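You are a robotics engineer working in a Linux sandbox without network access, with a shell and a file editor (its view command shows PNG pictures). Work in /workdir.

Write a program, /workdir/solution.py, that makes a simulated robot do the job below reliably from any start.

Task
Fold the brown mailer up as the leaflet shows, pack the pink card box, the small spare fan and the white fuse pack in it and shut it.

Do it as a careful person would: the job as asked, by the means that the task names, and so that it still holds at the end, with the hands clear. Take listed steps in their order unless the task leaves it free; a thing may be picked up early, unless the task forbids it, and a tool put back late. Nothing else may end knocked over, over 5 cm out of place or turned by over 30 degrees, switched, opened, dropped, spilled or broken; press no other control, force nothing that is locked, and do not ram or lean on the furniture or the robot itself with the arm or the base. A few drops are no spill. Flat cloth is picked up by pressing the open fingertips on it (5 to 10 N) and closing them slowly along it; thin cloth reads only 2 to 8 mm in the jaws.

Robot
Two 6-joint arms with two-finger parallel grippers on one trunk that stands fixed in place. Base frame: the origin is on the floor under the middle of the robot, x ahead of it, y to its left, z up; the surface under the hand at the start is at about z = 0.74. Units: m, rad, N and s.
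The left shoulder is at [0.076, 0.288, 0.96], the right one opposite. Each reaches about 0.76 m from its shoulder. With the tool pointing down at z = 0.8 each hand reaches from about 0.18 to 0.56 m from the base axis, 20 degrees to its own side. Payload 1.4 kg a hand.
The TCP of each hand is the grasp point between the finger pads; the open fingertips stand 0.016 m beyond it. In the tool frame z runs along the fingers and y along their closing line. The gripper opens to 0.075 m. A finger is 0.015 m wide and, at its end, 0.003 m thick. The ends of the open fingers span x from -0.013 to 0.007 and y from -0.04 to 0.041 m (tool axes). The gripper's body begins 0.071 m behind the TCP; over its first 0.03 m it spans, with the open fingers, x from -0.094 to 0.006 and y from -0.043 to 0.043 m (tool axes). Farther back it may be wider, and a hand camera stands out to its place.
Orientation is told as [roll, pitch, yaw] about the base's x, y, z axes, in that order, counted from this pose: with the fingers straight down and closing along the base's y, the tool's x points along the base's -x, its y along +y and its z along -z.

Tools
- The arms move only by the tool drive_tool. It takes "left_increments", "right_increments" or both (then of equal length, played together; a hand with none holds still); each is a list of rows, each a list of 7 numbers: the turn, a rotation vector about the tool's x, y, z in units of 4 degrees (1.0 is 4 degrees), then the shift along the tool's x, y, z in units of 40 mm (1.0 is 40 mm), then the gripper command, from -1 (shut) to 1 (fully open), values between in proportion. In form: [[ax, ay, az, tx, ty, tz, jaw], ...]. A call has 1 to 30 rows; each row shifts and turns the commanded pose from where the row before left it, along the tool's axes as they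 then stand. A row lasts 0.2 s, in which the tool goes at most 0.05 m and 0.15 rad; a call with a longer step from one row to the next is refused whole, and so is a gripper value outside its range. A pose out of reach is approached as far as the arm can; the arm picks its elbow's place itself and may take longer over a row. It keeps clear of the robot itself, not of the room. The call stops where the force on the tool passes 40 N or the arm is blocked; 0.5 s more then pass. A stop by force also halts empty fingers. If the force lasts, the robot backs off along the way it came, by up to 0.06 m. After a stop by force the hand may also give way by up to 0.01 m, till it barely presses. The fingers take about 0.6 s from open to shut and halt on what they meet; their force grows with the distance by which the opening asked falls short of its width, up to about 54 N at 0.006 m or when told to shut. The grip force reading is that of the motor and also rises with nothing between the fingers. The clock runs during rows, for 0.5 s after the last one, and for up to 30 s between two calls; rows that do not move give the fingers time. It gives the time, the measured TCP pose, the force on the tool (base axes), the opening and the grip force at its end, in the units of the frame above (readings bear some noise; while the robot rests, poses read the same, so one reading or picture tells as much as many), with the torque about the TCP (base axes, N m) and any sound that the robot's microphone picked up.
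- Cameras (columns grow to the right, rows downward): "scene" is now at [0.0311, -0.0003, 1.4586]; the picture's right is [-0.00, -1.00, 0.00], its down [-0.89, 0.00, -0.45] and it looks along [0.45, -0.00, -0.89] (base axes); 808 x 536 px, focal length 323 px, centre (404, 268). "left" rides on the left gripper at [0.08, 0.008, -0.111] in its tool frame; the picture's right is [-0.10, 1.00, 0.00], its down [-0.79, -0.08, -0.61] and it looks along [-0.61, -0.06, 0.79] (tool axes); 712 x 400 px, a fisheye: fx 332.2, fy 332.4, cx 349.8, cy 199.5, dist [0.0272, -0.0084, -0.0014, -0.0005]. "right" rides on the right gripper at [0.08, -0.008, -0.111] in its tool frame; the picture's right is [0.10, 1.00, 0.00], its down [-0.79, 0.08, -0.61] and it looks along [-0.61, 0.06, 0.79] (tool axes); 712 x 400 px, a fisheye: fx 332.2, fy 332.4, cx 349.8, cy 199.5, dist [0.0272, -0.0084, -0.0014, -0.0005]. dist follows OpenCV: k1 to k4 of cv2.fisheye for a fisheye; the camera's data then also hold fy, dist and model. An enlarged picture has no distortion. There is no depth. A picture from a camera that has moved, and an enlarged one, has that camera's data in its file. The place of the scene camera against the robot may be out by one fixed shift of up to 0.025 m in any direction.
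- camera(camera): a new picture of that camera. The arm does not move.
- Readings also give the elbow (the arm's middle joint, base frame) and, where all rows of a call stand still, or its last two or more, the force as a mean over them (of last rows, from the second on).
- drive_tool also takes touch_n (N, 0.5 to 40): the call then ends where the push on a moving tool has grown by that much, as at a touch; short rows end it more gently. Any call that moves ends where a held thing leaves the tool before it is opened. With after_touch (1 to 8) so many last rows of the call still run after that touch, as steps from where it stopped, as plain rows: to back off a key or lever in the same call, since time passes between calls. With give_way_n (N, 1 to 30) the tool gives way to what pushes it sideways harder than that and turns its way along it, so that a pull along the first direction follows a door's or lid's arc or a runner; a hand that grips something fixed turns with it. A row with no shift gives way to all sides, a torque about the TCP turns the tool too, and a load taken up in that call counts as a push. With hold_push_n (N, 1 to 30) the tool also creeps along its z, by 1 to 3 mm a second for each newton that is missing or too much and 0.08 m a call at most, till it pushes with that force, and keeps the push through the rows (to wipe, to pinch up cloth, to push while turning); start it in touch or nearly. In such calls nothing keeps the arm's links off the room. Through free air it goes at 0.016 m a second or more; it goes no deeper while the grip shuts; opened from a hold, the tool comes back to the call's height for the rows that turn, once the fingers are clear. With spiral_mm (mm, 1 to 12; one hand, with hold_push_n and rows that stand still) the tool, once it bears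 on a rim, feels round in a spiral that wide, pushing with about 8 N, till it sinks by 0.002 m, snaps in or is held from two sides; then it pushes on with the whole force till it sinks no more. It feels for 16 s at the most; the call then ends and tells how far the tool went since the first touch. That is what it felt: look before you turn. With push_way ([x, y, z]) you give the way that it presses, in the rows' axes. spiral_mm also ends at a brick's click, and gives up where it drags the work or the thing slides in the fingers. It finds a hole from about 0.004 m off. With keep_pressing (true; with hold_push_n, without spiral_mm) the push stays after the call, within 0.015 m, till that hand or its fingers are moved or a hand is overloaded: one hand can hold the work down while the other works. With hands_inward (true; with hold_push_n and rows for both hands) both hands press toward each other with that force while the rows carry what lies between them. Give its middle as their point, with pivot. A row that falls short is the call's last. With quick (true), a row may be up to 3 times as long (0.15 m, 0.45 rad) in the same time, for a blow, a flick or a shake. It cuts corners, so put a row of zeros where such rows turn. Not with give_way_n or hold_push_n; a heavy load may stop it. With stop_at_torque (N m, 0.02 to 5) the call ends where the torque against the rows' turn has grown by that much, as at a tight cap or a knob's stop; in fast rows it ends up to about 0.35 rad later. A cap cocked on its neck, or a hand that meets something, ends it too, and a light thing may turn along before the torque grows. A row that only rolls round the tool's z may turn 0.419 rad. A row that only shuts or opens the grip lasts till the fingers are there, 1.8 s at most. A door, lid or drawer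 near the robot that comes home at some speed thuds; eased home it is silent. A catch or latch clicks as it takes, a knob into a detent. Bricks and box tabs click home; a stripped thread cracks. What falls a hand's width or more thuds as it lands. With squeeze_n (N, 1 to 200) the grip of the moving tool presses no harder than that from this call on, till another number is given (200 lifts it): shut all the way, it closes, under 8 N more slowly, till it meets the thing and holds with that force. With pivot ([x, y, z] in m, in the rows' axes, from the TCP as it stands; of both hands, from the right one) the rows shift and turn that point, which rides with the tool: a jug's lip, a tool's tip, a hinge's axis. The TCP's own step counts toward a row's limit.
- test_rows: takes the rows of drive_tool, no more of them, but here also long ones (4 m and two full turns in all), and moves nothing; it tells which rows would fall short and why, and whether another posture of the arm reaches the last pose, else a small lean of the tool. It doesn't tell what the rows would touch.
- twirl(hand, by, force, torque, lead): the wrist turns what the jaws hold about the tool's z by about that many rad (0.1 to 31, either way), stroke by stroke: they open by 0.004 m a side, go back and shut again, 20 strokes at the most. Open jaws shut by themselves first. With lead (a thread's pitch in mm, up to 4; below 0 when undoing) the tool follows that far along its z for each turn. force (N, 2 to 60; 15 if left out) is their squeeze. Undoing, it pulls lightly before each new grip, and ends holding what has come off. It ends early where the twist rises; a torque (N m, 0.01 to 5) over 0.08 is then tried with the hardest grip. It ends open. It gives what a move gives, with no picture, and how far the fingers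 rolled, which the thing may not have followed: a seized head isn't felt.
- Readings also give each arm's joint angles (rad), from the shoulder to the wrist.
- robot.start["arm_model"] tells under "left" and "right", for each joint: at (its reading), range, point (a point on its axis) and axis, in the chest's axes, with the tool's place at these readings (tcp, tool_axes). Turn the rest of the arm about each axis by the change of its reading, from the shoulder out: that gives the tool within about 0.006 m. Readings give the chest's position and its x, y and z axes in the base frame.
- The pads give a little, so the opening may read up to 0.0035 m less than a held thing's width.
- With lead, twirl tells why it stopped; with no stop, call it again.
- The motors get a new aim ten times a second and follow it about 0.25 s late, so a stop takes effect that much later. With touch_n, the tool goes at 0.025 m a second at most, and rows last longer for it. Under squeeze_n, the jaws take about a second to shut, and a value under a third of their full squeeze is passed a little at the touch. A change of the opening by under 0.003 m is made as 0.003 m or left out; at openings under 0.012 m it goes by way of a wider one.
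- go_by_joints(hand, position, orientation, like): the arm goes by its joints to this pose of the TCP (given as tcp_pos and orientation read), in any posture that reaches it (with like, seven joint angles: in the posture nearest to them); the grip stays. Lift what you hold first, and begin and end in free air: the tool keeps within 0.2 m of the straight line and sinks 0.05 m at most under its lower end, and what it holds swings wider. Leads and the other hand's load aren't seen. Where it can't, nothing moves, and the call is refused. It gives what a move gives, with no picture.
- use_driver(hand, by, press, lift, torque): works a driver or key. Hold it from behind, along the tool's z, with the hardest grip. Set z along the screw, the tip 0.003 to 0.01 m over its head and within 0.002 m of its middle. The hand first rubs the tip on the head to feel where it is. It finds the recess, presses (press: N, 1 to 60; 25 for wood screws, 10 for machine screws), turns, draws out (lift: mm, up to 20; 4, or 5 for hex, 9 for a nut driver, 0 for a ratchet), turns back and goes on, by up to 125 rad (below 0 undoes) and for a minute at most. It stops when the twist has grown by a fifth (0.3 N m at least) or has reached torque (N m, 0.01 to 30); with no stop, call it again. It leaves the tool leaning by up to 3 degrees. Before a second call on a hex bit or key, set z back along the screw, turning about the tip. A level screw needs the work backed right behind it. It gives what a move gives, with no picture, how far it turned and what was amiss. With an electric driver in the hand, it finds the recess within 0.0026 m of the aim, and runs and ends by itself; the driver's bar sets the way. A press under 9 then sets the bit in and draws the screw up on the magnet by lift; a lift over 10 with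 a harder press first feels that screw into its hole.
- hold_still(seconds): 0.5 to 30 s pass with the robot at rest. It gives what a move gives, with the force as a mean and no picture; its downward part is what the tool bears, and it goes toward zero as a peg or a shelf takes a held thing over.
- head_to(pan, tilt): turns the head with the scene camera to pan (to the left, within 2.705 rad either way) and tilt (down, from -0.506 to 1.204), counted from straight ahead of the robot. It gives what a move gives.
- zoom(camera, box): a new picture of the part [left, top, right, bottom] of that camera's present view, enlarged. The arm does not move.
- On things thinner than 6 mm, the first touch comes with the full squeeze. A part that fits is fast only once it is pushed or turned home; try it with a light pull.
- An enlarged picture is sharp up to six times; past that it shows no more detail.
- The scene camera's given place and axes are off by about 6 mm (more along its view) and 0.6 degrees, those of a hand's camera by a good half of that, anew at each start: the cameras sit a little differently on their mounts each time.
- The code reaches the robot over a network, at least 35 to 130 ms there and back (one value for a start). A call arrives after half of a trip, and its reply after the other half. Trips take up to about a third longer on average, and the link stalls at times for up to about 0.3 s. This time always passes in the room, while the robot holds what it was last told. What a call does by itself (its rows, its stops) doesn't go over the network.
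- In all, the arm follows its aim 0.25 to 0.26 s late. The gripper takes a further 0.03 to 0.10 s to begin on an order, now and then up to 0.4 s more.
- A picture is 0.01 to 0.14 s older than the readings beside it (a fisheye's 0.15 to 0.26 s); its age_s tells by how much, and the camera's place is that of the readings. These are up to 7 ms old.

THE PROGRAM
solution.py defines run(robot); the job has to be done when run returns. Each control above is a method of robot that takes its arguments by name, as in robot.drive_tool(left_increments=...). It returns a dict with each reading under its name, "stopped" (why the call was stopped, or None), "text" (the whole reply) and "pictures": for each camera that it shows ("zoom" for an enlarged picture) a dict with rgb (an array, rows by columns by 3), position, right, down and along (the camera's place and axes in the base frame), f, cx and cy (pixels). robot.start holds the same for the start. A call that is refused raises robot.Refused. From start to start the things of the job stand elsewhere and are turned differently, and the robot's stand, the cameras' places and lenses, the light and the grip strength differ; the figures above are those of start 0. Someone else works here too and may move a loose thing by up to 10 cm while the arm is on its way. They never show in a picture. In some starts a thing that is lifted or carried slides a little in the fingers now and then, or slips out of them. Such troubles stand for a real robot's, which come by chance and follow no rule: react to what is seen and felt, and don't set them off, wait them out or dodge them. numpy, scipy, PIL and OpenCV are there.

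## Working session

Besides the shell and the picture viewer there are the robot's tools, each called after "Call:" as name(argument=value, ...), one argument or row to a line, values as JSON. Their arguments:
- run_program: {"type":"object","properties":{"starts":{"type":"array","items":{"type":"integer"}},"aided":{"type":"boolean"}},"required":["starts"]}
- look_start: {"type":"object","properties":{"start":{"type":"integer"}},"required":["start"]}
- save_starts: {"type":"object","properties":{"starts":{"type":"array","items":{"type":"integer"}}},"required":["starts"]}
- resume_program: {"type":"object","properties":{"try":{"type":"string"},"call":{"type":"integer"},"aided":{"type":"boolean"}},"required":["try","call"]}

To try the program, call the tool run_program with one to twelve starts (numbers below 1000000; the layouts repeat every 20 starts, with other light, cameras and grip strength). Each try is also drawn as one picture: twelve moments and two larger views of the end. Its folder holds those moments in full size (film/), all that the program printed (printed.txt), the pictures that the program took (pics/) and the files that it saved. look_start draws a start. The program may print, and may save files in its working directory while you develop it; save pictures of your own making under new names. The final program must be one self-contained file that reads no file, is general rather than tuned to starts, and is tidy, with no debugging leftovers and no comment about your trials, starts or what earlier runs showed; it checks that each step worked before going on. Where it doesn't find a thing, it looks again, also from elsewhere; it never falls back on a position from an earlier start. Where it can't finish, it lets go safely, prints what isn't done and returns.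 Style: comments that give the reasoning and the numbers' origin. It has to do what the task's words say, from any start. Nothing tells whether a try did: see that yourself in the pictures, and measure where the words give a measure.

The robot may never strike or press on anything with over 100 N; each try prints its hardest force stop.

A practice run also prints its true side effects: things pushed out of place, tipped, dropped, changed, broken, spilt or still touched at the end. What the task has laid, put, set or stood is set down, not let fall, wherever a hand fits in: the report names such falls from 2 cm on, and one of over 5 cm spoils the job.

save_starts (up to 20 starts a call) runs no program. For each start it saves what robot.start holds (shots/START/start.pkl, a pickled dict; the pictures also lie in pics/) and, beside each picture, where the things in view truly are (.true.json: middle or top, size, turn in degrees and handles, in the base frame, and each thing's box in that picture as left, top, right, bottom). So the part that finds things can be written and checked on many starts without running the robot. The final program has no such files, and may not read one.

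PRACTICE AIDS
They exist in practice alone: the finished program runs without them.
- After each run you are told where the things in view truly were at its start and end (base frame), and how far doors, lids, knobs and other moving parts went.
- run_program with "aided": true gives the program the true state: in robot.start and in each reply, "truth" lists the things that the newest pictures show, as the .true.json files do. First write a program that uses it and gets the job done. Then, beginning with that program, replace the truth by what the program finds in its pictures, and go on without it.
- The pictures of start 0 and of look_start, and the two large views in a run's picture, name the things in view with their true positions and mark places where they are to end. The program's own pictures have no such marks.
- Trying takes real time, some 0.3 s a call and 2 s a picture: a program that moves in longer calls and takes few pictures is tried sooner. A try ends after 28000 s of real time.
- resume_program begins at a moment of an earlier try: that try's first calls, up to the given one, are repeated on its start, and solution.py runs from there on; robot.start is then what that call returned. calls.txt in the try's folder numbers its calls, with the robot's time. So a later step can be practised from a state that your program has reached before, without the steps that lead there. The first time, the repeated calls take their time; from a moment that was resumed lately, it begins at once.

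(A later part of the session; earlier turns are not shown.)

```bash
cd /workdir; cat src/p1_kin.py src/p2_model.py src/p3_see.py
```

```text
"""Folds the brown mailer, packs the card box, the fan and the fuse pack in it and shuts it.

Lengths are in mm, forces in N and angles in degrees; only joint angles and rotation vectors are
in rad. The mailer's frame lies on the table under the middle of its base: u runs to the right as
seen from the front wall, v toward the lid.

Two facts shape nearly every step. The arms are soft and their readings are off by about 10 mm, so
they are first calibrated against the flat blank, and forces are set by commanding the deflection
that goes with them. And a crease springs back: held at an angle A it comes to rest near
0.65 (A - 11), so whatever has to stand upright by itself is first folded to 145 or more.
"""
import functools
import itertools
import re

import cv2
import numpy as np
from scipy.optimize import least_squares, nnls
from scipy.spatial.transform import Rotation

SIDE = {'left': 1, 'right': -1}
TABLE = 740.0


class Trouble(Exception):
    """A step did not go as it should. Whoever catches this lets go, looks and tries again."""


# ---------------------------------------------------------------------------------------- geometry

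rad = np.radians


def vec(*a):
    return np.array(a, float)


def sind(a):
    return np.sin(rad(a))


def cosd(a):
    return np.cos(rad(a))


def wrap(a, period=360):
    return (a + period/2) % period - period/2


def turn(v):
    return cv2.Rodrigues(np.asarray(v, float))[0]


def rotvec(R):
    return Rotation.from_matrix(R).as_rotvec()


def rx(a):
    return turn((rad(a), 0, 0))


def ry(a):
    return turn((0, rad(a), 0))


def rz(a):
    return turn((0, 0, rad(a)))


def axes(z, x=None, y=None):
    """A tool's orientation from the way its fingers point and, roughly, one more of its axes."""
    z = vec(*z)/np.linalg.norm(z)
    x = np.cross(y, z) if x is None else vec(*x)
    x -= z*(x @ z)
    x /= np.linalg.norm(x)
    return np.c_[x, np.cross(z, x), z]


def leaning(bearing, lean, roll=0):
    """A tool whose hand leans from the vertical toward that bearing; at roll 0 its camera is on that side."""
    return rz(bearing) @ ry(lean) @ np.diag([1., -1, -1]) @ rz(roll)


class Frame:
    def __init__(self, origin, R):
        self.origin, self.R = vec(*origin), R

    def point(self, p):
        return self.origin + np.asarray(p, float) @ self.R.T

    def local(self, p):
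        return (p - self.origin) @ self.R

    def nudged(self, by):
        return Frame(self.origin + by[:3], turn(by[3:]) @ self.R)

    def nudge_to(self, other):
        return np.r_[other.origin - self.origin, rotvec(other.R @ self.R.T)]

    def times(self, other):
        return Frame(self.point(other.origin), self.R @ other.R)

    def inverted(self):
        return Frame(-self.origin @ self.R, self.R.T)

    def mirrored(self, s):
        """Moves are written for the mailer's right side (s = 1); in this frame they serve the left one (-1) too."""
        return Frame(self.origin, self.R*(s, 1, 1))


def bearing_of(v):
    return np.degrees(np.arctan2(v[1], v[0]))


def on_table(x, y, yaw):
    return Frame((x, y, TABLE), rz(yaw))


def flat_pose(frame):
    return vec(*frame.origin[:2], bearing_of(frame.R[:, 0]))


WORLD = Frame((0, 0, 0), np.eye(3))
UP = vec(0, 0, 1)


# -------------------------------------------------------------------------------------- kinematics
# The robot's arm model in closed form: a turn about the vertical, three pitches, a yaw and a roll.

DOWN = np.diag([-1., 1, -1])
FLANGE = np.array([[0, 0, 1.], [0, 1, 0], [-1, 0, 0]])
WRIST = vec(44, 0, 166.3)  # from the wrist's centre to the TCP, in tool axes
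STRAIGHT = np.arctan2(60, 245)  # the elbow's angle when the arm is stretched out
# The joints' ranges; the elbow is kept 0.14 short of straight.
LIMITS = np.array([(-2.5831, 3.0194), (-1.5359, 2.0595), (0.38, 3.0543),
                   (-1.5359, 1.5359), (0.0349, 3.1067), (-2.0595, 2.0595)])


def shoulder(hand):
    return vec(60, 300*SIDE[hand], 960)


def chain(hand, q):
    """The TCP's place and axes, and for each joint a point on its axis and that axis."""
    s, a = SIDE[hand], np.degrees(q)
    base = rz(-s*a[0])
    upper, fore, link = (base @ ry(pitch) for pitch in np.cumsum(a[1:4]) - (0, 90, 90))
    knuckle = link @ rz(s*(a[4] - 90))
    R = knuckle @ rx(-s*a[5]) @ FLANGE
    P = np.cumsum([shoulder(hand), 20*base[:, 0], 264*upper[:, 2], fore @ (245, 0, 60), 74*link[:, 0], (0, 0, 0)], 0)
    return P[5] + R @ WRIST, R, P, np.array([-s*UP, *[base[:, 1]]*3, s*link[:, 2], -s*knuckle[:, 0]])


def forward(hand, q):
    return chain(hand, q)[:2]


def inverse(hand, p, R):
    """The joint angles for a TCP pose; beyond reach, those that stretch the arm toward it."""
    s, w = SIDE[hand], p - R @ WRIST - shoulder(hand)
    bearing = np.arctan2(w[1], w[0])
    M = turn(-bearing*UP) @ R @ FLANGE.T
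    pitch = (np.arctan2(-M[2, 0], M[0, 0]) + np.pi/2) % (2*np.pi) - np.pi/2
    yaw = np.arcsin(np.clip(M[1, 0], -1, 1))
    roll = (turn((0, pitch, 0)) @ turn(yaw*UP)).T @ M[:, 1]
    r, z = np.hypot(w[0], w[1]) - 20 - 74*np.cos(pitch), w[2] + 74*np.sin(pitch)
    upper, fore = 264, np.hypot(245, 60)
    bend = np.arccos(np.clip((r*r + z*z - upper**2 - fore**2)/(2*upper*fore), -1, 0.99))
    q2 = np.arctan2(r, z) - np.arctan2(fore*np.sin(bend), upper + fore*np.cos(bend))
    q3 = bend + STRAIGHT
    return vec(-s*bearing, q2, q3, pitch - q2 - q3 + np.pi/2, np.pi/2 + s*yaw, -s*np.arctan2(roll[2], roll[1]))


def margin(q):
    """How far (rad) the joints are from their limits. Of the reach that is left, 200 mm count as 1 rad."""
    return min((q - LIMITS[:, 0]).min(), (LIMITS[:, 1] - q).min(), 2.58*(0.9975 - np.cos((q[2] - STRAIGHT)/2)))


def within_limits(q):
    return np.clip(q, LIMITS[:, 0] + 0.01, LIMITS[:, 1] - 0.01)


def weight_load(hand, q):
    """The torque of the arm's weight on each joint, as a share of its usual size. The masses (kg) are estimates."""
    _, R, P, A = chain(hand, q)
    centres = np.vstack([(P[1:4] + P[2:5])/2, P[4] + R @ (0, 0, 10), P[4] + R @ (8, 0, 85)])
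    moments = np.cross(centres[None] - P[:, None], -9.81e-3*UP)*vec(1.4, 1.0, 0.45, 0.4, 0.75)[:, None]
    return np.triu(np.einsum('jkd,jd->jk', moments, A), -1).sum(1)/(1, 6, 5, 1.5, 0.5, 0.1)


# ------------------------------------------------------------------------------------------ shapes

class Plate:
    """A convex polygon with a thickness: a panel of the mailer, a thing to pack, a piece of furniture."""

    def __init__(self, polygon, thickness, spacing=4.0):
        xy = cv2.convexHull(np.array(polygon, 'f4'))[:, 0].astype(float)
        n, h, d = len(xy), thickness/2, np.roll(xy, -1, 0) - xy
        self.corners = np.vstack([np.c_[xy, np.full(n, w)] for w in (-h, h)])
        outward = np.c_[d[:, 1], -d[:, 0], np.zeros(n)]/np.linalg.norm(d, axis=1)[:, None]
        self.normals, self.offsets = np.vstack([outward, UP, -UP]), np.r_[(outward[:, :2]*xy).sum(1), h, h]
        edges = [(k + i, k + (i + 1) % n) for k in (0, n) for i in range(n)] + [(i, n + i) for i in range(n)]
        points, ways = [], []
        for a, b in self.corners[edges]:
            length = np.linalg.norm(b - a)
            count = int((length - 1)/spacing)
            points += [a + (b - a)*(k + 0.5)/count for k in range(count)]
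            ways += [(b - a)/length]*count
        self.points, self.ways = np.array(points), np.array(ways)

    def distance(self, frame, points):
        """From each point to the plate; a little too small off its corners."""
        return (frame.local(points) @ self.normals.T - self.offsets).max(1)

    def hit(self, frame, eye, points):
        """Whether the ray from the eye through each point meets the plate."""
        eye = frame.local(eye)
        slope = (frame.local(points) - eye) @ self.normals.T
        t = (self.offsets - self.normals @ eye)/np.where(abs(slope) < 1e-9, 1e-9, slope)
        return np.where(slope < 0, t, 0).max(1) < np.where(slope >= 0, t, np.inf).min(1)


def rectangle(length, width):
    return np.array([(-1, -1), (1, -1), (1, 1), (-1, 1)])*(length/2, width/2)


def prism(polygon, bottom, top):
    return Plate(polygon, top - bottom, 300), Frame((top + bottom)/2*UP, np.eye(3))


def block(x, y, z):
    return prism(list(itertools.product(x, y)), *z)


STAND = block((-200, 162), (-750, 750), (0, 890))  # the cabinet that carries the arms
CARD = 2.8


def mailer_panels():
    """Each panel's parent, a point on its crease, the crease's axis and its shape, as measured on the flat blank."""
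    def both(half):
        return half + [(-u, v) for u, v in half]

    panels = {}

    def add(name, parent, point, outline):
        axis = np.cross((*np.sign(point), 0), UP)
        panels[name] = (parent, vec(*point, 0), axis, Plate(outline, CARD))

    add('base', None, (0, 0), both([(88.2, -51.5), (88.2, 51.5)]))
    add('front', 'base', (0, -51.5), both([(86, -51.5), (86, -115)]))
    add('back', 'base', (0, 51.5), both([(86, 51.5), (86, 114.4)]))
    add('lid', 'back', (0, 114.4), both([(78, 114.4), (78, 214.1)]))
    add('tuck', 'lid', (0, 214.1), both([(73, 214.1)] + [(53 + 20*cosd(a), 250.5 + 20*sind(a))
                                                         for a in np.linspace(0, 90, 5)]))
    ear = [(85, 54.8), (129.7, 55.2), (133.2, 59), (133.2, 97), (109.5, 111.3), (85, 113)]
    wing = [(77, 117.5), (89, 119.3), (99.5, 124), (116, 139), (131.7, 160.5), (131.7, 190), (77, 208)]
    for end, s in (('R', 1), ('L', -1)):
        for name, parent, outline in (
                ('front_ear', 'front', [(u, -v) for u, v in ear]), ('back_ear', 'back', ear), ('wing', 'lid', wing),
                ('outer', 'base', [(88.2, -53.3), (151.3, -53.3), (151.3, 53.3), (88.2, 53.3)]),
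                ('top', 'outer' + end, [(151.3, -51), (158.1, -51), (158.1, 51), (151.3, 51)]),
                ('inner', 'top' + end, [(158.1, -49), (220.3, -46.3), (220.3, 46.3), (158.1, 49)])):
            add(name + end, parent, (s*outline[0][0], 0), [(s*u, v) for u, v in outline])
    return panels


PANELS = mailer_panels()


def panel_frames(angles):
    """For each panel, what takes a point of the flat blank (u, v, w off its mid-plane) to its folded place."""
    frames = {'base': Frame(CARD/2*UP, np.eye(3))}
    for name, (parent, point, axis, _) in list(PANELS.items())[1:]:
        R = turn(axis*rad(angles.get(name, 0)))
        frames[name] = frames[parent].times(Frame(point - R @ point, R))
    return frames


def panel(name, **angles):
    return panel_frames(angles)[name]


def placed(box):
    """The state of the flat blank at a frame. A state holds x, y, yaw and the angle of each crease that is bent."""
    return dict(zip(('x', 'y', 'yaw'), flat_pose(box)))


def box_of(state):
    return on_table(state['x'], state['y'], state['yaw'])


def mailer_solids(state):
    box = box_of(state)
    return [(PANELS[name][3], box.times(frame)) for name, frame in panel_frames(state).items()]


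class Item:
    """A thing to pack. The jaws span it along its x or y ('spans', as bearings of the camera's side).

    It comes down in the tray at the first 'u', clear of the walls and of the card box, and is then moved in
    to the second, out of the way of the lid's wings (u = 76). The hand has its camera toward 'bearing' and
    one of the 'leans'; with these it clears the walls, the lid and the things already packed.
    """
    HEIGHT = 16

    def __init__(self, name, colour, size, spans, u, bearing, leans):
        self.name, self.colour, self.size, self.spans = name, colour, size, spans
        self.u, self.bearing, self.leans = u, bearing, leans
        self.plate = Plate(rectangle(*size), self.HEIGHT, 2.0)
        self.radius = np.hypot(*size)/2
        self.pose = None  # x, y and yaw, while it is known to lie on the table
        self.regrips = 0

    def width(self, span):
        return self.size[int(abs(wrap(span, 180)) < 45)]

    def solid(self, pose=None):
        x, y, yaw = self.pose if pose is None else pose
        return self.plate, Frame((x, y, TABLE + self.HEIGHT/2), rz(yaw))

    def place(self, span, u, v=1):
        """Its own frame within the mailer's, as it is put in when the jaws span it that way."""
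        return Frame((u, v, CARD), rz(self.bearing - span))


def things_to_pack():
    return [Item('pink card box', 'pink', (70, 45), (0, 180), (7, 7), -90, (27,)),
            Item('small spare fan', 'black', (50, 50), (0, 90, 180, 270), (-48, -39), 180, (-15, 0, 10)),
            Item('white fuse pack', 'white', (55, 32), (90, 270), (56, 49), 0, (-15, 0, 10))]


def finger_points():
    """One finger in tool axes: a straight edge on the camera's side, a slanted one opposite."""
    profile = np.array([(-64, -94, 20), (-58, -94, 20), (-48, -73, 20), (-30, -54, 14),
                        (-11, -34, 8), (3, -19, 5.5), (16, -6, 3)]).T
    points = []
    for z in (16, 8, -1, -12, -25, -40, -52, -64):
        slanted, thick = (np.interp(z, profile[0], row) for row in profile[1:])
        points += [(x, y, z, 0) for x in np.linspace(slanted, 6.5, int(2 + (6.5 - slanted)/16)) for y in (0, thick)]
    return np.array(points)


FINGER = finger_points()


def arm_spheres(hand, q, gap):
    """Spheres (x, y, z, radius) round the fingers, palm, motor, camera, wrist, forearm and elbow."""
    p, R, P, A = chain(hand, q)
    s, finger = SIDE[hand], FINGER + (0, max(gap, 0)/2, 0, 0)
    tool = np.vstack([finger, finger*(1, -1, 1, 1),
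                      [(x, y, -76, 14) for x in range(-80, 0, 18) for y in (-30, -10, 10, 30)],
                      [(-44, 0, z, 31) for z in (-105, -130, -155)],
                      [(x, s*(x + 20)/13, -118, r) for x, r in ((5, 8), (20, 8), (35, 8), (50, 8), (62, 8), (84, 20))]])
    tool[:, :3] = tool[:, :3] @ R.T + p
    forearm = turn(A[1]*rad(13.8)) @ (P[3] - P[2])/252
    return np.vstack([tool, (*(P[4] + 55*s*A[4]), 42), (*P[4], 36), (*(0.6*P[3] + 0.4*P[4] + 40*s*A[4]), 36),
                      (*P[3], 45), [(*(P[3] - forearm*d), 42) for d in range(30, 241, 35)],
                      [(*p, 58) for p in np.linspace(P[1], P[2], 5)[2:]]])


def clearance(spheres, solids=(), other=None):
    gaps = [(plate.distance(frame, spheres[:, :3]) - spheres[:, 3]).min() for plate, frame in solids]
    if other is not None:
        apart = np.linalg.norm(spheres[:, None, :3] - other[:, :3], axis=2)
        gaps.append((apart - spheres[:, 3:] - other[:, 3]).min())
    return min(gaps)


# ------------------------------------------------------------------------------------------ seeing

CELL = 3.0
MAP = np.stack(np.meshgrid(np.arange(-60, 1000, CELL), np.arange(-750, 750, CELL), TABLE, indexing='ij'), -1)[:, :, 0]


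def told_camera(picture):
    R = Rotation.from_matrix(np.c_[picture['right'], picture['down'], picture['along']]).as_matrix()
    return Frame(1000*np.array(picture['position']), R)


class View:
    """A picture with its camera.

    'warm', (R - B)/(R + B), hardly changes with light or shade: it is about -0.32 on the blue table,
    0.21 on the card and near 0 on whatever is grey or white. 'tone' is the same but goes to 0 on black.
    """

    def __init__(self, picture, camera):
        self.camera, self.dist = camera, picture.get('dist')
        self.focal = vec(picture['f'], picture.get('fy', picture['f']))
        self.centre = vec(picture['cx'], picture['cy']) - 0.5*(self.dist is None)
        R, G, B = cv2.split(cv2.GaussianBlur(picture['rgb'].astype('f4'), (0, 0), 0.8))
        self.rgb = picture['rgb']  #D
        self.size = vec(*R.shape[::-1])
        self.warm, green = (R - B)/(R + B + 10), (2*G - R - B)/(R + 2*G + B + 20)
        light = np.median((R + B)[self.warm < -0.24]) if (self.warm < -0.24).any() else 180
        self.tone = (R - B)/(np.maximum(R + B, 0.8*light) + 10)
        self.blue = (self.warm < -0.17) & (R + B > 0.3*light)
        self.card = (self.warm > 0.11) & (green > -0.04) & (R + B > 30)
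        self.dark = cv2.morphologyEx((R + B < 0.75*light).astype('u1'), cv2.MORPH_OPEN, np.ones((7, 7), 'u1')) > 0
        self.colours = dict(pink=(green < -0.05) & (self.warm > 0) & (R + B > 0.7*light),
                            white=(abs(self.warm) < 0.09) & (abs(green) < 0.035) & (R + B > 1.4*light),
                            black=(R + B < 0.55*light) & (abs(self.tone) < 0.08))

    def project(self, points, camera=None):
        p = (camera or self.camera).local(points)
        if self.dist is None:
            return self.centre + self.focal*p[..., :2]/np.maximum(p[..., 2:], 1)
        r = np.hypot(p[..., 0], p[..., 1]) + 1e-9
        t = np.arctan2(r, p[..., 2])
        bent = t*np.polyval([*self.dist[::-1], 1], np.minimum(t, 1.3)**2)
        return self.centre + self.focal*p[..., :2]*(bent/r)[..., None]

    def sample(self, image, uv):
        uv = uv.astype('f4')
        return cv2.remap(image.astype('f4'), uv[..., 0], uv[..., 1], cv2.INTER_LINEAR)

    def from_above(self, image, height=0):
        """The image laid onto a level plane at that height over the table, on the grid MAP."""
        return self.sample(image, self.project(MAP + height*UP))

    def silhouette(self, solids):
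        mask = np.zeros(self.warm.shape, 'u1')
        for plate, frame in solids:
            uv = self.project(frame.point(plate.corners)).clip(-4000, 4000)
            cv2.fillConvexPoly(mask, cv2.convexHull(np.round(16*uv).astype('i4')), 1, shift=4)
        return mask


def edge_points(solids):
    return np.vstack([frame.point(plate.points) for plate, frame in solids])


def fit_outline(view, image, least, place, x, spread, reaches):
    """Least squares on the places where a model's outline meets the blue table.

    place(x) gives the solids and the camera; x is drawn toward its first value within spread. The
    image is above 'least' on the model. Each pass looks 'reach' pixels across the outline. Returns x,
    its information matrix, and which of the outline's points in the picture were found.
    """
    first = x = vec(*x)
    spread = vec(*spread)
    for reach_px in reaches:
        solids, camera = place(x)
        points, eye = edge_points(solids), camera.origin

        def hidden(at):
            return np.any([plate.hit(frame, eye, at) for plate, frame in solids], 0)

        # A point of an edge is on the outline if a ray just beside it misses every plate.
        side = np.cross(np.vstack([plate.ways @ frame.R.T for plate, frame in solids]), points - eye)
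        side /= np.linalg.norm(side, axis=1)[:, None] + 1e-9
        side[hidden(points + 2*side)] *= -1
        uv = view.project(points, camera)
        use = ~hidden(points + 2*side) & ~hidden(points + 0.3*side) & ((uv > 4) & (uv < view.size - 5)).all(1)
        if use.sum() < 8:
            return first, np.diag(spread**-2), np.zeros(1, bool)
        points, side, uv = points[use], side[use], uv[use]
        along = view.project(points + 1e-3*np.cross(points - eye, side), camera) - uv
        across = along[:, ::-1]*(1, -1)/np.linalg.norm(along, axis=1)[:, None]
        across *= np.sign((across*(view.project(points + side, camera) - uv)).sum(1))[:, None]
        steps = np.arange(-reach_px - 3, reach_px + 3.1, 0.5)
        line = view.sample(image, uv[:, None] + across[:, None]*steps[:, None])
        inside, outside, drop = line[:, :-10], line[:, 10:], line[:, 3:-7] - line[:, 7:-3]
        good = (inside > least) & (outside < -0.17) & (inside - outside > 0.14) & (drop > 0.05)
        i, k = np.arange(len(uv)), 1 + np.argmax((drop*good/(1 + 0.5*(steps[5:-5]/reach_px)**2))[:, 1:-1], 1)
        good, a, b, c = good[i, k], drop[i, k - 1], drop[i, k], drop[i, k + 1]
        found = steps[k + 5] + 0.5*np.clip(0.5*(a - c)/np.minimum(a - 2*b + c, -1e-6), -1, 1)
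        J = np.zeros((len(uv), len(x)))
        for j, h in enumerate(np.diag(1e-3*spread)):
            moved, moved_camera = place(x + h)
            J[:, j] = ((view.project(edge_points(moved)[use], moved_camera) - uv)*across).sum(1)/h[j]
        step = np.zeros(len(x))
        for scale in np.geomspace(reach_px, max(reach_px/4, 1.2), 8):
            # Points that disagree by more than the scale lose their weight.
            weight = good/(1 + ((found - J @ step)/scale)**2)**2/scale**2
            information = J.T @ (J*weight[:, None]) + np.diag(spread**-2)
            step = np.linalg.solve(information, J.T @ (weight*found) + (first - x)/spread**2)
        x = x + step
    return x, information, good & (abs(found - J @ step) < 1.5)


def fit_camera(view, state, spread):
    """Where the camera truly stood, from the outline of the mailer; spread is (mm, rad)."""
    solids = mailer_solids(state)
    x, information, found = fit_outline(view, view.warm, 0.08, lambda x: (solids, view.camera.nudged(x)),
                                        np.zeros(6), np.repeat(spread, 3), (24, 14, 8, 4, 3))
    return view.camera.nudged(x), information, found


def fit_mailer(view, state, spread):
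    """The state that fits best, varying only what spread names, and how many points of the outline agree."""
    def full(x):
        return {**state, **dict(zip(spread, x))}

    x, _, found = fit_outline(view, view.warm, 0.08, lambda x: (mailer_solids(full(x)), view.camera),
                              [state.get(k, 0) for k in spread], spread.values(), (40, 22, 12, 7, 4, 3))
    return full(x), found.sum()


def misfit(view, state, table):
    """The area (mm²) where the table shows though the mailer should be there, or card though it should not."""
    pixel = view.camera.local(box_of(state).origin)[2]/view.focal[0]
    mask = view.silhouette(mailer_solids(state))
    outside = cv2.distanceTransform(1 - mask, cv2.DIST_L2, 3)*pixel
    inside = cv2.distanceTransform(mask, cv2.DIST_L2, 3)*pixel
    # The floor and the leaflet's drawings are brownish too, so stray card counts only against the table's top.
    top = view.silhouette([block((table.edge + 8, 900), (-450, 450), (TABLE - 1, TABLE))])
    stray = view.card & (top > view.silhouette([table.leaflet])) & (outside > 3) & (outside < 80)
    wrong = view.blue & (inside > 3) | stray
    return cv2.morphologyEx(wrong.astype('u1'), cv2.MORPH_OPEN, np.ones((3, 3), 'u1')).sum()*pixel**2


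def stencil(polygons):
    """Convex polygons (x, y about the origin) drawn on MAP's grid, with the origin in the middle."""
    n = int(max(abs(p).max() for p in polygons)/CELL) + 6
    image = np.zeros((2*n + 1, 2*n + 1), 'u1')
    for p in polygons:
        cv2.fillConvexPoly(image, cv2.convexHull(np.round(16*(n + p[:, ::-1]/CELL)).astype('i4')), 1, shift=4)
    return image.astype('f4')


def summed(image, kernel):
    return cv2.filter2D(image, -1, kernel, borderType=cv2.BORDER_CONSTANT)


def best_match(score, yaws, near=None, within=np.inf):
    """The pose (x, y, yaw) at which the map score(yaw) is highest, and its value there."""
    too_far = 0 if near is None else 1e6*(np.linalg.norm(MAP[..., :2] - near[:2], axis=2) > within)
    best = (None, -np.inf)
    for yaw in yaws:
        total = score(yaw) - too_far
        i = np.unravel_index(np.argmax(total), total.shape)
        if total[i] > best[1]:
            best = (vec(*MAP[i][:2], yaw), total[i])
    return best


def search_mailer(view, state, turned, within):
    """A rough pose near the given one, by matching the shadow that the mailer would throw from the camera."""
    image, eye, at = view.from_above(view.card*1. - view.blue), view.camera.origin, vec(state['x'], state['y'])

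    def shadow(yaw):
        rays = [frame.point(plate.corners) - eye for plate, frame in mailer_solids({**state, 'yaw': yaw})]
        return stencil([(eye + r*(TABLE - eye[2])/r[:, 2:])[:, :2] - at for r in rays])

    yaws = state['yaw'] + np.arange(-turned, turned + 1, 4)
    (x, y, yaw), area = best_match(lambda yaw: summed(image, shadow(yaw)), yaws, at, within)
    return {**state, 'x': x, 'y': y, 'yaw': wrap(yaw)}, area/shadow(yaw).sum()


def search_item(view, item, spheres, near=None, within=np.inf):
    """A rough pose of a thing, or None: a patch of its colour and size with blue or card round it.

    Parts of the arms are black and white too, so what their spheres hide is left out.
    """
    own, ground = view.from_above(view.colours[item.colour], 12), view.from_above(view.blue | view.card, 12)
    eye = view.camera.origin
    for *centre, radius in spheres[spheres[:, 2] < eye[2] - 60]:
        k = (TABLE + 12 - eye[2])/(centre[2] - eye[2])
        row, column = ((eye + k*(centre - eye) - MAP[0, 0])[:2]/CELL).astype(int).tolist()
        cv2.circle(own, (column, row), int(k*(radius + 4)/CELL), 0, -1)

    def score(yaw):
        inner, outer = (stencil([rectangle(*np.add(item.size, d)) @ rz(yaw)[:2, :2].T]) for d in (-4, 30))
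        rim = outer - cv2.erode(outer, np.ones((5, 5), 'u1'))
        # Labels and the fan's hub cover up to half of the top, so that much of the colour is enough.
        return np.minimum.reduce([np.minimum(summed(own, inner)/inner.sum()*4, 1),
                                  1 - summed(ground, inner)/inner.sum(), summed(ground, rim)/rim.sum()*1.2]) \
            + 0.2*summed(own - ground, inner)/inner.sum()

    pose, value = best_match(score, range(0, 180, 10), near, within)
    say('   search', item.colour, pose, round(value, 2))  #D
    return pose if value > 0.75 else None


def fit_item(view, item, pose):
    """Its exact pose from its outline, or None if too little of that is found."""
    image = np.where(view.card, -0.3, view.tone)  # the card counts as table here
    pose, _, found = fit_outline(view, image, -0.1, lambda x: ([item.solid(x)], view.camera),
                                 pose, (10, 10, 12), (20, 12, 7, 4, 3))
    say('   fit', item.colour, pose, round(found.mean(), 2))  #D
    return pose if found.mean() > 0.4 else None


def fit_held(view, item, frame):
    """The exact frame of a thing in the jaws, or None. Beside a light thing, the dark fingers count as table."""
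    image = np.where(view.card | view.dark & (item.colour != 'black'), -0.3, view.tone)
    x, _, found = fit_outline(view, image, -0.1, lambda x: ([(item.plate, frame.nudged(x))], view.camera),
                              np.zeros(6), np.repeat((8, 0.05), 3), (30, 20, 12, 7, 4, 3))
    return frame.nudged(x) if found.sum() > 20 else None


class Table:
    """Its near edge (x), its ends (|y|), where its top is bare, and the leaflet that stands on it."""

    def __init__(self, view):
        x, y, square = MAP[:, 0, 0], MAP[0, :, 1], np.ones((5, 5), 'u1')
        self.bare = cv2.morphologyEx((view.from_above(view.blue) > 0.5).astype('u1'), cv2.MORPH_OPEN, square)
        seen = self.bare.sum(0)*CELL > 60
        if seen.sum()*CELL < 400:
            raise Trouble('the table is not in sight')
        self.ends = {'right': -y[seen][0], 'left': y[seen][-1]}
        # The blank may cover the edge over a stretch, so the edge is where the blue begins soonest.
        begins = x[self.bare.argmax(0)[seen]] - CELL/2
        self.edge = np.median(begins[begins < np.percentile(begins, 15) + 10])
        paper = (view.from_above(view.colours['white']) > 0.5) & (x > self.edge + 280)[:, None] & (abs(y) < 450)
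        # Where card meets table the colours mix to a thin white line, which the opening takes away.
        paper = cv2.morphologyEx(paper.astype('u1'), cv2.MORPH_OPEN, square[:3, :3])
        _, labels, stats, _ = cv2.connectedComponentsWithStats(cv2.morphologyEx(paper, cv2.MORPH_CLOSE, square))
        # Laid onto the table, the leaflet's picture begins at its foot and covers all that lies under it.
        wide = np.isin(labels, 1 + np.flatnonzero(stats[1:, cv2.CC_STAT_WIDTH]*CELL > 150))
        self.leaflet = prism(cv2.approxPolyDP(cv2.convexHull(MAP[wide][:, :2].astype('f4')), 4, True)[:, 0],
                             TABLE, 1100) if wide.any() else block((self.edge + 400, 1200), (-750, 750), (TABLE, 1100))

    def solids(self):
        """A wall may stand close to either end."""
        walls = [block((-200, 1200), SIDE[hand]*vec(end + 20, 1200), (0, 2000)) for hand, end in self.ends.items()]
        return [STAND, block((self.edge, 1200), (-750, 750), (TABLE - 40, TABLE + 5)), self.leaflet, *walls]
```

```bash
cd /workdir; cat src/p4_motion.py src/p5_cell.py
```

```text
# ------------------------------------------------------------------------------------------ moving

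FRICTION_LAG = vec(5, 15, 10, 10, 9, 8)*1e-3  # how far (rad) each joint stays behind its command
STIFFNESS = vec(80, 80, 80, 10, 10, 10)  # N m per rad, from pressing on the table
BACKLASH = 0.0034  # the first joint has this much play (rad) that its reading does not show
SAG = vec(0, 3.5, 9, 8.5, 0, 0)*1e-3  # nor do the readings show how far (rad) the arm's weight bends the joints
NO_FORCE = np.zeros(3)


def tip_offset(finger, gap):
    """From the TCP to one fingertip (1 or -1, along the tool's y) or to the point between the tips (0)."""
    return vec(0, finger*(max(gap, 0)/2 + 1.5), 16)


class Arm:
    """Turns paths of the true fingertips, with the force that they are to exert, into rows for drive_tool."""

    def __init__(self, hand, start):
        self.hand, self.gap, self.trail, self.unsure = hand, 75., [], False
        self.set_errors(*np.zeros((3, 6)))
        self.read(start)
        self.mount = Frame(*self.measured).inverted().times(told_camera(start['pictures'][hand]))
        self.restart(self.measured)

    def set_errors(self, offset, base, camera):
        """Each joint's offset, and how the arm's foot and its camera sit off their given places."""
        R = turn(base[3:])
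        self.offset, self.camera_error = offset, camera
        self.base = Frame(shoulder(self.hand) + base[:3] - R @ shoulder(self.hand), R)

    def read(self, reply):
        R = Rotation.from_euler('xyz', reply[self.hand + '_orientation']).as_matrix() @ DOWN
        self.measured = (1000*np.array(reply[self.hand + '_tcp_pos']), R)
        self.opening = 1000*reply[self.hand + '_opening']
        self.grip = reply[self.hand + '_gripper_force']
        self.force = -np.array(reply[self.hand + '_force'])  #D

    def restart(self, sent):
        """Plan on from where the arm is, and from the pose that the robot now takes as its command."""
        self.sent, self.push = sent, NO_FORCE
        self.goal = self.actual()
        self.q = self.solve(*self.goal)
        self.lag = inverse(self.hand, *self.sent) - inverse(self.hand, *self.measured)

    def joint_error(self, q):
        return self.offset + SAG*weight_load(self.hand, q)

    def solve(self, p, R):
        return inverse(self.hand, self.base.local(p), self.base.R.T @ R)

    def spare(self, p, R):
        """How far (rad) the joints' readings stay from their limits at a true pose of the TCP."""
        return margin(self.solve(p, R) - self.offset)

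    def reach(self, tip, R):
        return self.spare(tip - 16*R[:, 2], R)

    def miss(self, p, R):
        """By how much (mm) the joints' limits keep the TCP from a pose."""
        q = within_limits(self.solve(p, R) - self.offset) + self.offset
        return np.linalg.norm(self.base.point(forward(self.hand, q)[0]) - p)

    def joints(self, measured=None):
        """The joint readings for a measured pose, less the play of the first joint."""
        q = inverse(self.hand, *(measured or self.measured))
        q[0] -= BACKLASH*np.clip((inverse(self.hand, *self.sent)[0] - q[0])/FRICTION_LAG[0], -1, 1)
        return q

    def actual(self, q=None):
        q = self.joints() if q is None else q
        p, R = forward(self.hand, q + self.joint_error(q))
        return self.base.point(p), self.base.R @ R

    def camera(self, q):
        return Frame(*self.actual(q)).times(self.mount.nudged(self.camera_error))

    def tip(self, finger=0):
        p, R = self.actual()
        return p + R @ tip_offset(finger, self.opening)

    def spheres(self, step=None):
        p, R, gap = (*self.goal, self.gap) if step is None else step[:3]
        return arm_spheres(self.hand, inverse(self.hand, p, R), gap)

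    def cabinet_room(self, step):
        """The robot judges by its commands, which are off by the arm's errors, and keeps 5 mm away by itself."""
        q = self.solve(*step[:2])
        commanded = arm_spheres(self.hand, q - self.joint_error(q), step[2])
        return min(clearance(self.spheres(step), [STAND]), clearance(commanded, [STAND]) - 5)

    def compliance(self, tip, R):
        """The matrix that turns a force on the fingertips into their give (mm)."""
        _, _, P, A = chain(self.hand, inverse(self.hand, tip - 16*R[:, 2], R))
        levers = np.cross(A, tip - P)
        return levers.T @ (levers/STIFFNESS[:, None])/1000

    def shortfall(self, way):
        """The force along a direction that would make up for what the tips lag behind their goal."""
        p, R = self.goal
        tip = p + 16*R[:, 2]
        return (tip - self.tip()) @ way/(way @ self.compliance(tip, R) @ way)

    def plan(self, ways, frame):
        """A path of (TCP, axes, gap, force, finger), one entry for each row, through the waypoints.

        A waypoint may give: p (the tip's place) or by (its shift), R, gap (below 0 grips), F (the force
        to exert), f (which fingertip is meant), frame, step (mm a row) or n (rows), and joints (go
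        there by the joints instead of straight). What it does not give stays as it is.
        """
        path, (p, R), gap, force, finger = [], self.goal, self.gap, self.push, 0
        for way in ways:
            at = way.get('frame', frame)
            mirror = round(np.linalg.det(at.R))
            finger = mirror*way['f'] if 'f' in way else finger
            tip = p + R @ tip_offset(finger, gap)
            to = at.point(way['p']) if 'p' in way else tip + at.R @ way.get('by', (0, 0, 0))
            to_R, to_gap = at.R @ way['R']*(1, mirror, 1) if 'R' in way else R, way.get('gap', gap)
            to_force = at.R @ way['F'] if 'F' in way else force
            if way.get('joints'):
                q = inverse(self.hand, p, R)
                change = inverse(self.hand, to - to_R @ tip_offset(finger, to_gap), to_R) - q
                # No row then shifts by over 36 mm or turns by over 0.12 rad, well within the robot's limits.
                n = int(max(abs(change) @ (600, 600, 520, 290, 200, 90)/45, abs(change).sum()/0.2)) + 1
                while True:
                    poses = [forward(self.hand, q + change*k/n) for k in range(n + 1)]
                    if all(np.linalg.norm(a[0] - b[0]) < 36 and np.linalg.norm(rotvec(a[1].T @ b[1])) < 0.11
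                           for a, b in zip(poses, poses[1:])):
                        break
                    n += 1 + n//5
                path += [(*pose, to_gap, to_force, finger) for pose in poses[1:]]
            else:
                spin = rotvec(R.T @ to_R)
                n = way.get('n', max(np.linalg.norm(to - tip)/way.get('step', 20), np.linalg.norm(spin)/0.09, 1))
                # The soft wrist turns by about 0.025 rad for each newton, so forces are built up in steps too.
                n = int(np.ceil(max(n, np.linalg.norm(to_force - force)/2.5) - 1e-6))
                for k in np.arange(1, n + 1)/n:
                    Rk, gap_k = R @ turn(spin*k), gap + (to_gap - gap)*k if finger else to_gap
                    path.append((tip + (to - tip)*k - Rk @ tip_offset(finger, gap_k), Rk, gap_k,
                                 force + (to_force - force)*k, finger))
            p, R, gap, force = path[-1][:4]
        return path

    def rows(self, path):
        """Each command leads the wanted joint angles by their friction lag and by their give under the force."""
        rows, self.trail = [], []
        for p, R, gap, force, finger in path:
            q = self.solve(p, R)
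            _, _, P, A = chain(self.hand, q)
            give = np.cross(A, p + R @ tip_offset(finger, gap) - P) @ force/1000/STIFFNESS
            self.lag = np.clip(self.lag + 2*(q + give - self.q), -FRICTION_LAG, FRICTION_LAG)
            self.q = q + give
            p0, R0 = self.sent
            p1, R1 = forward(self.hand, within_limits(q - self.joint_error(q) + self.lag + give))
            spin, shift = rotvec(R0.T @ R1), R0.T @ (p1 - p0)
            # A row beyond 50 mm or 0.15 rad would be refused; the next row makes up for what is cut off.
            cut = max(1, np.linalg.norm(shift)/49, np.linalg.norm(spin)/0.148)
            rows.append([*np.degrees(spin/cut)/4, *shift/cut/40, np.clip(gap/37.5 - 1, -1, 1)])
            self.sent = (p0 + R0 @ shift/cut, R0 @ turn(spin/cut))
            self.trail.append(self.sent)
            self.goal, self.gap, self.push = (p, R), gap, force
        return np.array(rows).tolist()


def other_hand(hand):
    return 'left' if hand == 'right' else 'right'


class Body:
    """Both arms, and what they have to keep clear of."""

    def __init__(self, robot):
        self.robot, self.sounds = robot, []
        self.arms = {hand: Arm(hand, robot.start) for hand in SIDE}
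        self.table, self.mailer, self.items, self.carried = None, None, things_to_pack(), None

    def obstacles(self, but=None):
        things = [item.solid() for item in self.items if item.pose is not None and item is not but]
        return self.table.solids() + things + (mailer_solids(self.mailer) if self.mailer else [])

    def parked(self, hand):
        """Out of the scene camera's view of the table. The hand reaches 60 mm farther out than its tips."""
        return dict(p=vec(215, SIDE[hand]*np.clip(self.table.ends[hand] - 80, 380, 470), 950), R=DOWN, frame=WORLD)

    def note(self, reply):
        for arm in self.arms.values():
            arm.read(reply)
        self.sounds += re.findall(r'heard: (.*)', reply['text'])
        return reply

    def wait(self, seconds):
        self.note(self.robot.hold_still(seconds=seconds))

    def move(self, frame, options=None, **ways):
        """Takes one hand or both through their waypoints (see Arm.plan); options go to drive_tool."""
        paths = {hand: self.arms[hand].plan(way, frame) for hand, way in ways.items()}
        count = max(map(len, paths.values()))
        for hand, path in paths.items():
            path += [path[-1]]*(count - len(path))
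            if max(self.arms[hand].miss(*step[:2]) for step in path) > 12:
                raise Trouble(f'a place is beyond the reach of the {hand} arm')
        self.check(paths)  #D
        standing = {hand: [(*arm.goal, arm.gap, arm.push, 0)]*count for hand, arm in self.arms.items()}
        done = 0
        while done < count:
            reply = self.drive({hand: path[done:done + 30] for hand, path in paths.items()}, options)
            if 'out of reach' in reply['text']:
                # The call has ended at that row, with the command somewhat short of it. Parking sets it anew.
                row = int(re.search(r'out of reach.*?row (\d+)', reply['text'])[1])
                for arm in map(self.arms.get, paths):
                    arm.restart(arm.trail[row - 1])
                    arm.unsure = True
                raise Trouble('an arm came too near the robot itself')
            if not reply['stopped']:
                done += 30
                continue
            for arm in self.arms.values():
                arm.restart(arm.measured)  # this is what a stop makes of both arms' commands
            if 'left the tool' not in reply['stopped'] or self.carried:
                raise Trouble(reply['stopped'].split(';')[0])
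            # Card that bends in the jaws can pass for lost. The forces are built up again and the move goes on;
            # a true loss shows at the next look.
            done += int(re.search(r'row (\d+)', reply['stopped'])[1]) - 1
            steps = {hand: path[max(done - 1, 0)] for hand, path in {**standing, **paths}.items()}
            self.drive({hand: [(p, R, gap, force*k, finger) for k in np.linspace(0, 1, 7)]
                        for hand, (p, R, gap, force, finger) in steps.items()})

    def drive(self, paths, options=None):
        rows = {hand + '_increments': self.arms[hand].rows(path) for hand, path in paths.items()}
        return self.note(self.robot.drive_tool(**rows, **(options or {})))

    def route(self, hand, frame, goal, enough=25):
        """Waypoints to a goal through free air: the simplest of many routes that keeps clear, or else the clearest."""
        arm, solids, other = self.arms[hand], self.obstacles(), self.arms[other_hand(hand)].spheres()
        goal = {'gap': arm.gap, 'frame': frame, **goal, 'F': NO_FORCE, 'joints': True}
        (p, R0), (q, R1, *_) = arm.goal, arm.plan([dict(goal, joints=False, n=1)], frame)[-1]
        tight = min(arm.spare(p, R0), 0.03) - 0.015

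        def room(step):
            return clearance(arm.spheres(step), solids, other) if arm.spare(*step[:2]) > tight else -1000

        def via(tcp, R):
            return dict(goal, p=tcp + R @ tip_offset(0, 0), R=R, f=0, frame=WORLD)

        def routes():
            yield []
            aside = vec(-30, 70*SIDE[hand], 40)
            for d0, d1 in [(60*UP, 60*UP), (-60*R0[:, 2], -60*R1[:, 2]), (aside, aside), (130*UP, 130*UP)]:
                yield from ([via(q + d1, R1)], [via(p + d0, R0)], [via(p + d0, R0), via(q + d1, R1)])
            yield [dict(goal, **self.parked(hand))]
            for d0, d1 in np.random.default_rng(0).normal((-20, 40*SIDE[hand], 60), 55, (25, 2, 3)):
                yield from ([via(p + d0, R0), via(q + d1, R1)], [via(p + d0, R0), dict(goal, **self.parked(hand))])

        # Next to the start and the goal a route cannot be clearer than they are themselves.
        enough = min(enough, clearance(arm.spheres(), solids, other) - 2, room((q, R1, goal['gap'])) - 2)
        best = (-np.inf, None)
        for vias in routes():
            if all(arm.reach(way['p'], way['R']) > 0.05 for way in vias):
                least = np.inf
                for step in arm.plan(vias + [goal], frame):
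                    least = min(least, room(step))
                    if least <= best[0]:
                        break
                best = max(best, (least, vias), key=lambda route: route[0])
                if best[0] >= enough:
                    break
        if best[0] < min(enough, 12): say('   CLOSE', hand, round(best[0]), round(enough), len(best[1]))  #D
        if best[0] < min(enough - 6, 3) or enough < -500:
            raise Trouble(f'the {hand} arm finds no free way')
        return best[1] + [goal]

    def travel(self, hand, frame, goal):
        self.move(frame, **{hand: self.route(hand, frame, goal)})

    def park(self, *hands):
        for hand in hands or SIDE:
            arm = self.arms[hand]
            if np.linalg.norm(arm.goal[0] + 16*arm.goal[1][:, 2] - self.parked(hand)['p']) > 15:
                self.travel(hand, WORLD, self.parked(hand))
            # In free air an arm comes to rest within 12 mm of its command, so more means that it is not as thought.
            if arm.unsure or np.linalg.norm(arm.measured[0] - arm.sent[0]) > 20:
                say('   RESYNC', hand, arm.measured[0] - arm.sent[0])  #D
                angles = Rotation.from_matrix(arm.sent[1] @ DOWN).as_euler('xyz')
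                self.note(self.robot.go_by_joints(hand=hand, position=(arm.sent[0]/1000).tolist(),
                                                  orientation=angles.tolist()))
                arm.unsure = False

# ------------------------------------------------------------------------- looking and calibrating

class Cell(Body):
    """The robot together with what it has seen."""

    def __init__(self, robot):
        super().__init__(robot)
        self.scene, self.scene_error, self.doubts = None, np.zeros(6), []

    @property
    def box(self):
        return box_of(self.mailer)

    def angle(self, name):
        return self.mailer.get(name, 0)

    def expect(self, box=None, otherwise=(), **angles):
        """Notes how a move should leave the mailer. The next look also tries the state before, and 'otherwise'."""
        self.doubts.append(self.mailer)
        self.mailer = {**self.mailer, **angles, **(placed(box) if box else {})}
        self.doubts += [{**self.mailer, **other} for other in otherwise]

    def distance_to(self, pose):
        """How far the mailer's walls, some 130 mm from its middle, are from where they would be at that pose."""
        x, y, yaw = flat_pose(self.box) - pose
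        return np.linalg.norm((x, y, 130*rad(wrap(yaw))))

    def overview(self):
        picture = self.robot.camera(camera='scene')['pictures']['scene']
        self.scene = View(picture, told_camera(picture).nudged(self.scene_error))
        return self.scene

    def close_up(self, point, radius):
        """An enlarged part of the scene camera's picture. The head stays still, so one correction holds for all."""
        size, middle = self.scene.size, self.scene.project(point)
        half = size/size[1]*self.scene.focal[0]*radius/self.scene.camera.local(point)[2]
        middle = np.clip(middle, half, size - half)
        box = [int(v) for v in (*(middle - half), *(middle + half))]
        picture = self.robot.zoom(camera='scene', box=box)['pictures']['zoom']
        return View(picture, told_camera(picture).nudged(self.scene_error))

    def mailer_view(self, states):
        uv = self.scene.project(edge_points([solid for state in states for solid in mailer_solids(state)]))
        ray = vec(*((uv.min(0) + uv.max(0))/2 - self.scene.centre)/self.scene.focal, 1)
        depth = self.scene.camera.local(self.box.origin)[2]
        half = (np.ptp(uv, axis=0)/2*self.scene.size[1]/self.scene.size).max()*depth/self.scene.focal[0]
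        return self.close_up(self.scene.camera.point(ray*depth), min(half + 25, 450))

    def hand_view(self, hand):
        """A picture of a hand's camera, and the joint angles that go with it."""
        self.wait(0.5)  # this camera's pictures are up to 0.26 s old
        arm, picture = self.arms[hand], self.robot.camera(camera=hand)['pictures'][hand]
        tool = told_camera(picture).times(arm.mount.inverted())
        q = arm.joints((tool.origin, tool.R))
        return View(picture, arm.camera(q)), q

    def views(self):
        """The table as the scene camera sees it and then, for as long as more is asked for, as the hands' do."""
        self.park()
        yield self.overview()
        for hand, s in SIDE.items():
            for y, bearing in ((330, 180), (130, 180 - 30*s)):
                self.travel(hand, WORLD, dict(p=(self.table.edge + 40, s*y, 930), R=leaning(bearing, 5)))
                yield self.hand_view(hand)[0]
            self.park(hand)

    def survey(self):
        """Finds the table, the leaflet and the flat blank. At first the arms may hide the table's ends."""
        self.note(self.robot.head_to(pan=0, tilt=1.05))
        self.mailer, self.doubts, self.table = None, [], Table(self.overview())
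        self.park()
        self.table = Table(self.overview())
        for view in self.views():
            state, share = search_mailer(view, dict(x=self.table.edge + 180, y=0, yaw=0), 180, 400)
            if share > 0.6:
                self.mailer = state
                self.park()
                return self.look(x=15, y=15)
        raise Trouble('the flat mailer was not found')

    def look(self, **spread):
        """Finds the mailer again, and measures the creases that are in doubt or are named with their spread."""
        states = [self.mailer, *self.doubts[::-1]]
        changed = {name: 10 for name in PANELS if np.ptp([state.get(name, 0) for state in states])}
        spread = {'x': 8, 'y': 8, 'yaw': 4, **changed, **spread}

        def best_fit(states):
            view = self.mailer_view(states)
            fits = [fit_mailer(view, state, spread) for state in states]
            # A state that hides from the camera is not taken before the expected one.
            return min(((misfit(view, fit[0], self.table) + 60*bool(i), *fit) for i, fit in enumerate(fits)),
                       key=lambda fit: fit[0])

        wrong, state, found = best_fit(states)
        self.seen(wrong, state, spread, found)  #D
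        if wrong > 1500 or found < 25:
            # It may have slipped, or somebody may have moved it.
            view = self.overview()
            for _ in range(2):
                states = [search_mailer(view, state, 60, 220)[0] for state in states]
            wrong, state, found = best_fit(states)
            self.seen(wrong, state, spread, found)  #D
        if wrong > 4000 or found < 25:
            raise Trouble('the mailer does not look as it should')
        self.mailer, self.doubts = state, []

    def confirm(self, **spread):
        """A last look with the hand close by, as somebody may have moved the mailer while it was on its way."""
        before = flat_pose(self.box)
        self.look(**spread)
        if self.distance_to(before) > 20:
            raise Trouble('the mailer is no longer where it was')

    def viewpoints(self, hand, count=14):
        """Poses from which the hand's camera sees the blank, with joint angles as unlike each other as can be."""
        rng, arm, found = np.random.default_rng(1), self.arms[hand], []
        solids, other = self.obstacles(), self.arms[other_hand(hand)].spheres()
        corners = self.box.point([(s*u, v, 0) for s in (-1, 1) for u, v in (
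            (220, -46), (220, 46), (133, -97), (133, 97), (132, 175), (60, 265), (60, -115))])
        corners = corners[corners[:, 0] > self.table.edge + 5]
        for _ in range(8000):
            tip = rng.uniform((280, -250, 810), (580, 250, 930)) + (0, 80*SIDE[hand], 0)
            R = leaning(*rng.uniform((-180, 0, -180), (180, 60, 180)))
            if arm.reach(tip, R) > 0.15:
                q = arm.solve(tip - 16*R[:, 2], R)
                camera = arm.camera(q)
                # The hand fills the lower middle of the picture, and edges seen at a flat angle tell little.
                x, y, z = camera.local(corners).T
                seen = (z > 0) & (abs(x) < 1.4*z) & (y > -0.6*z) & (y < np.where(abs(x) > 0.6*z, 0.6, 0.1)*z)
                seen &= np.linalg.norm(corners - camera.origin, axis=1) < 1.9*(camera.origin[2] - TABLE)
                if seen.sum() >= 5 and clearance(arm_spheres(hand, q, 75), solids, other) > 45:
                    found.append((seen.sum(), q, dict(p=tip, R=R, gap=75)))
        if len(found) < count:
            raise Trouble(f'the {hand} hand cannot see the blank')
        found.sort(key=lambda view: -view[0])
        found = [view for view in found if view[0] >= min(8, found[:5*count][-1][0])]
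        Q, chosen = np.array([q for _, q, _ in found])*(1.5, 2, 1.5, 1, 1, 0.7), [0]
        while len(chosen) < count:
            chosen.append(np.linalg.norm(Q[:, None] - Q[chosen], axis=2).min(1).argmax())
        tour = [min(chosen, key=lambda i: Q[i, 5])]
        while len(tour) < count:
            tour.append(min(set(chosen) - set(tour), key=lambda i: np.linalg.norm(Q[i] - Q[tour[-1]])))
        return [found[i][2] for i in tour]

    def calibrate(self):
        """Each hand looks at the flat blank from many poses, and its outline tells where the camera truly was.

        One fit then gives the errors of both arms and the blank's true place, and that in turn the scene
        camera's error.
        """
        self.survey()
        views, first = [], self.box
        for hand in SIDE:
            for goal in self.viewpoints(hand):
                self.travel(hand, WORLD, goal)
                views.append((hand, *self.hand_view(hand)))
            self.park(hand)
            self.look()
            if self.distance_to(flat_pose(first)) > 2:
                raise Trouble('the blank was moved during the calibration')
        for _, view, _ in views:
            state = search_mailer(view, self.mailer, 12, 70)[0]
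            view.camera = first.times(box_of(state).inverted()).times(view.camera)
        # The usual sizes of each arm's errors (see Arm.set_errors; rad and mm) and of the blank's (mm and degrees).
        usual = np.r_[np.tile([0.025]*6 + [7, 3, 3, 0.004, 0.01, 0.004] + [3.5]*3 + [0.006]*3, 2), 20, 20, 0.5]
        x = np.zeros(39)

        def apply(x):
            for arm, errors in zip(self.arms.values(), (x*usual)[:36].reshape(2, 3, 6)):
                arm.set_errors(*errors)
            return on_table(*flat_pose(first) + (x*usual)[36:])

        def residuals(x):
            to_seen = self.box.times(apply(x).inverted())
            return np.concatenate([x] + [weight @ camera.nudge_to(to_seen.times(self.arms[hand].camera(q)))
                                         for hand, q, camera, weight in sights])

        # The second pass starts each picture from the first one's result, which frees any that had settled wrongly.
        for spread in ((15, 0.06), (10, 0.03)):
            sights = []
            for hand, view, q in views:
                camera, information, found = fit_camera(view, self.mailer, spread)
                # Play and friction scatter the hand by another 0.7 mm and 3 mrad from pose to pose.
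                covariance = np.linalg.inv(information) + np.diag(np.repeat((0.7, 0.003), 3)**2)
                if found.sum() > 110:
                    sights.append((hand, q, camera, np.linalg.cholesky(np.linalg.inv(covariance)).T))
            if min(sum(sight[0] == hand for sight in sights) for hand in SIDE) < 7:
                raise Trouble('too few pictures show the blank')
            x = least_squares(residuals, x, loss='soft_l1', f_scale=2, ftol=1e-4).x
            self.mailer = placed(apply(x))
            for hand, view, q in views:
                view.camera = self.arms[hand].camera(q)
            self.calibrated(residuals(x))  #D
        for arm in self.arms.values():
            arm.restart(arm.sent)
        view = self.mailer_view([self.mailer])
        told = view.camera.nudged(-self.scene_error)
        view.camera = self.box.times(first.inverted()).times(view.camera)
        self.scene_error = told.nudge_to(fit_camera(view, self.mailer, (15, 0.01))[0])
        self.table = Table(self.overview())
```

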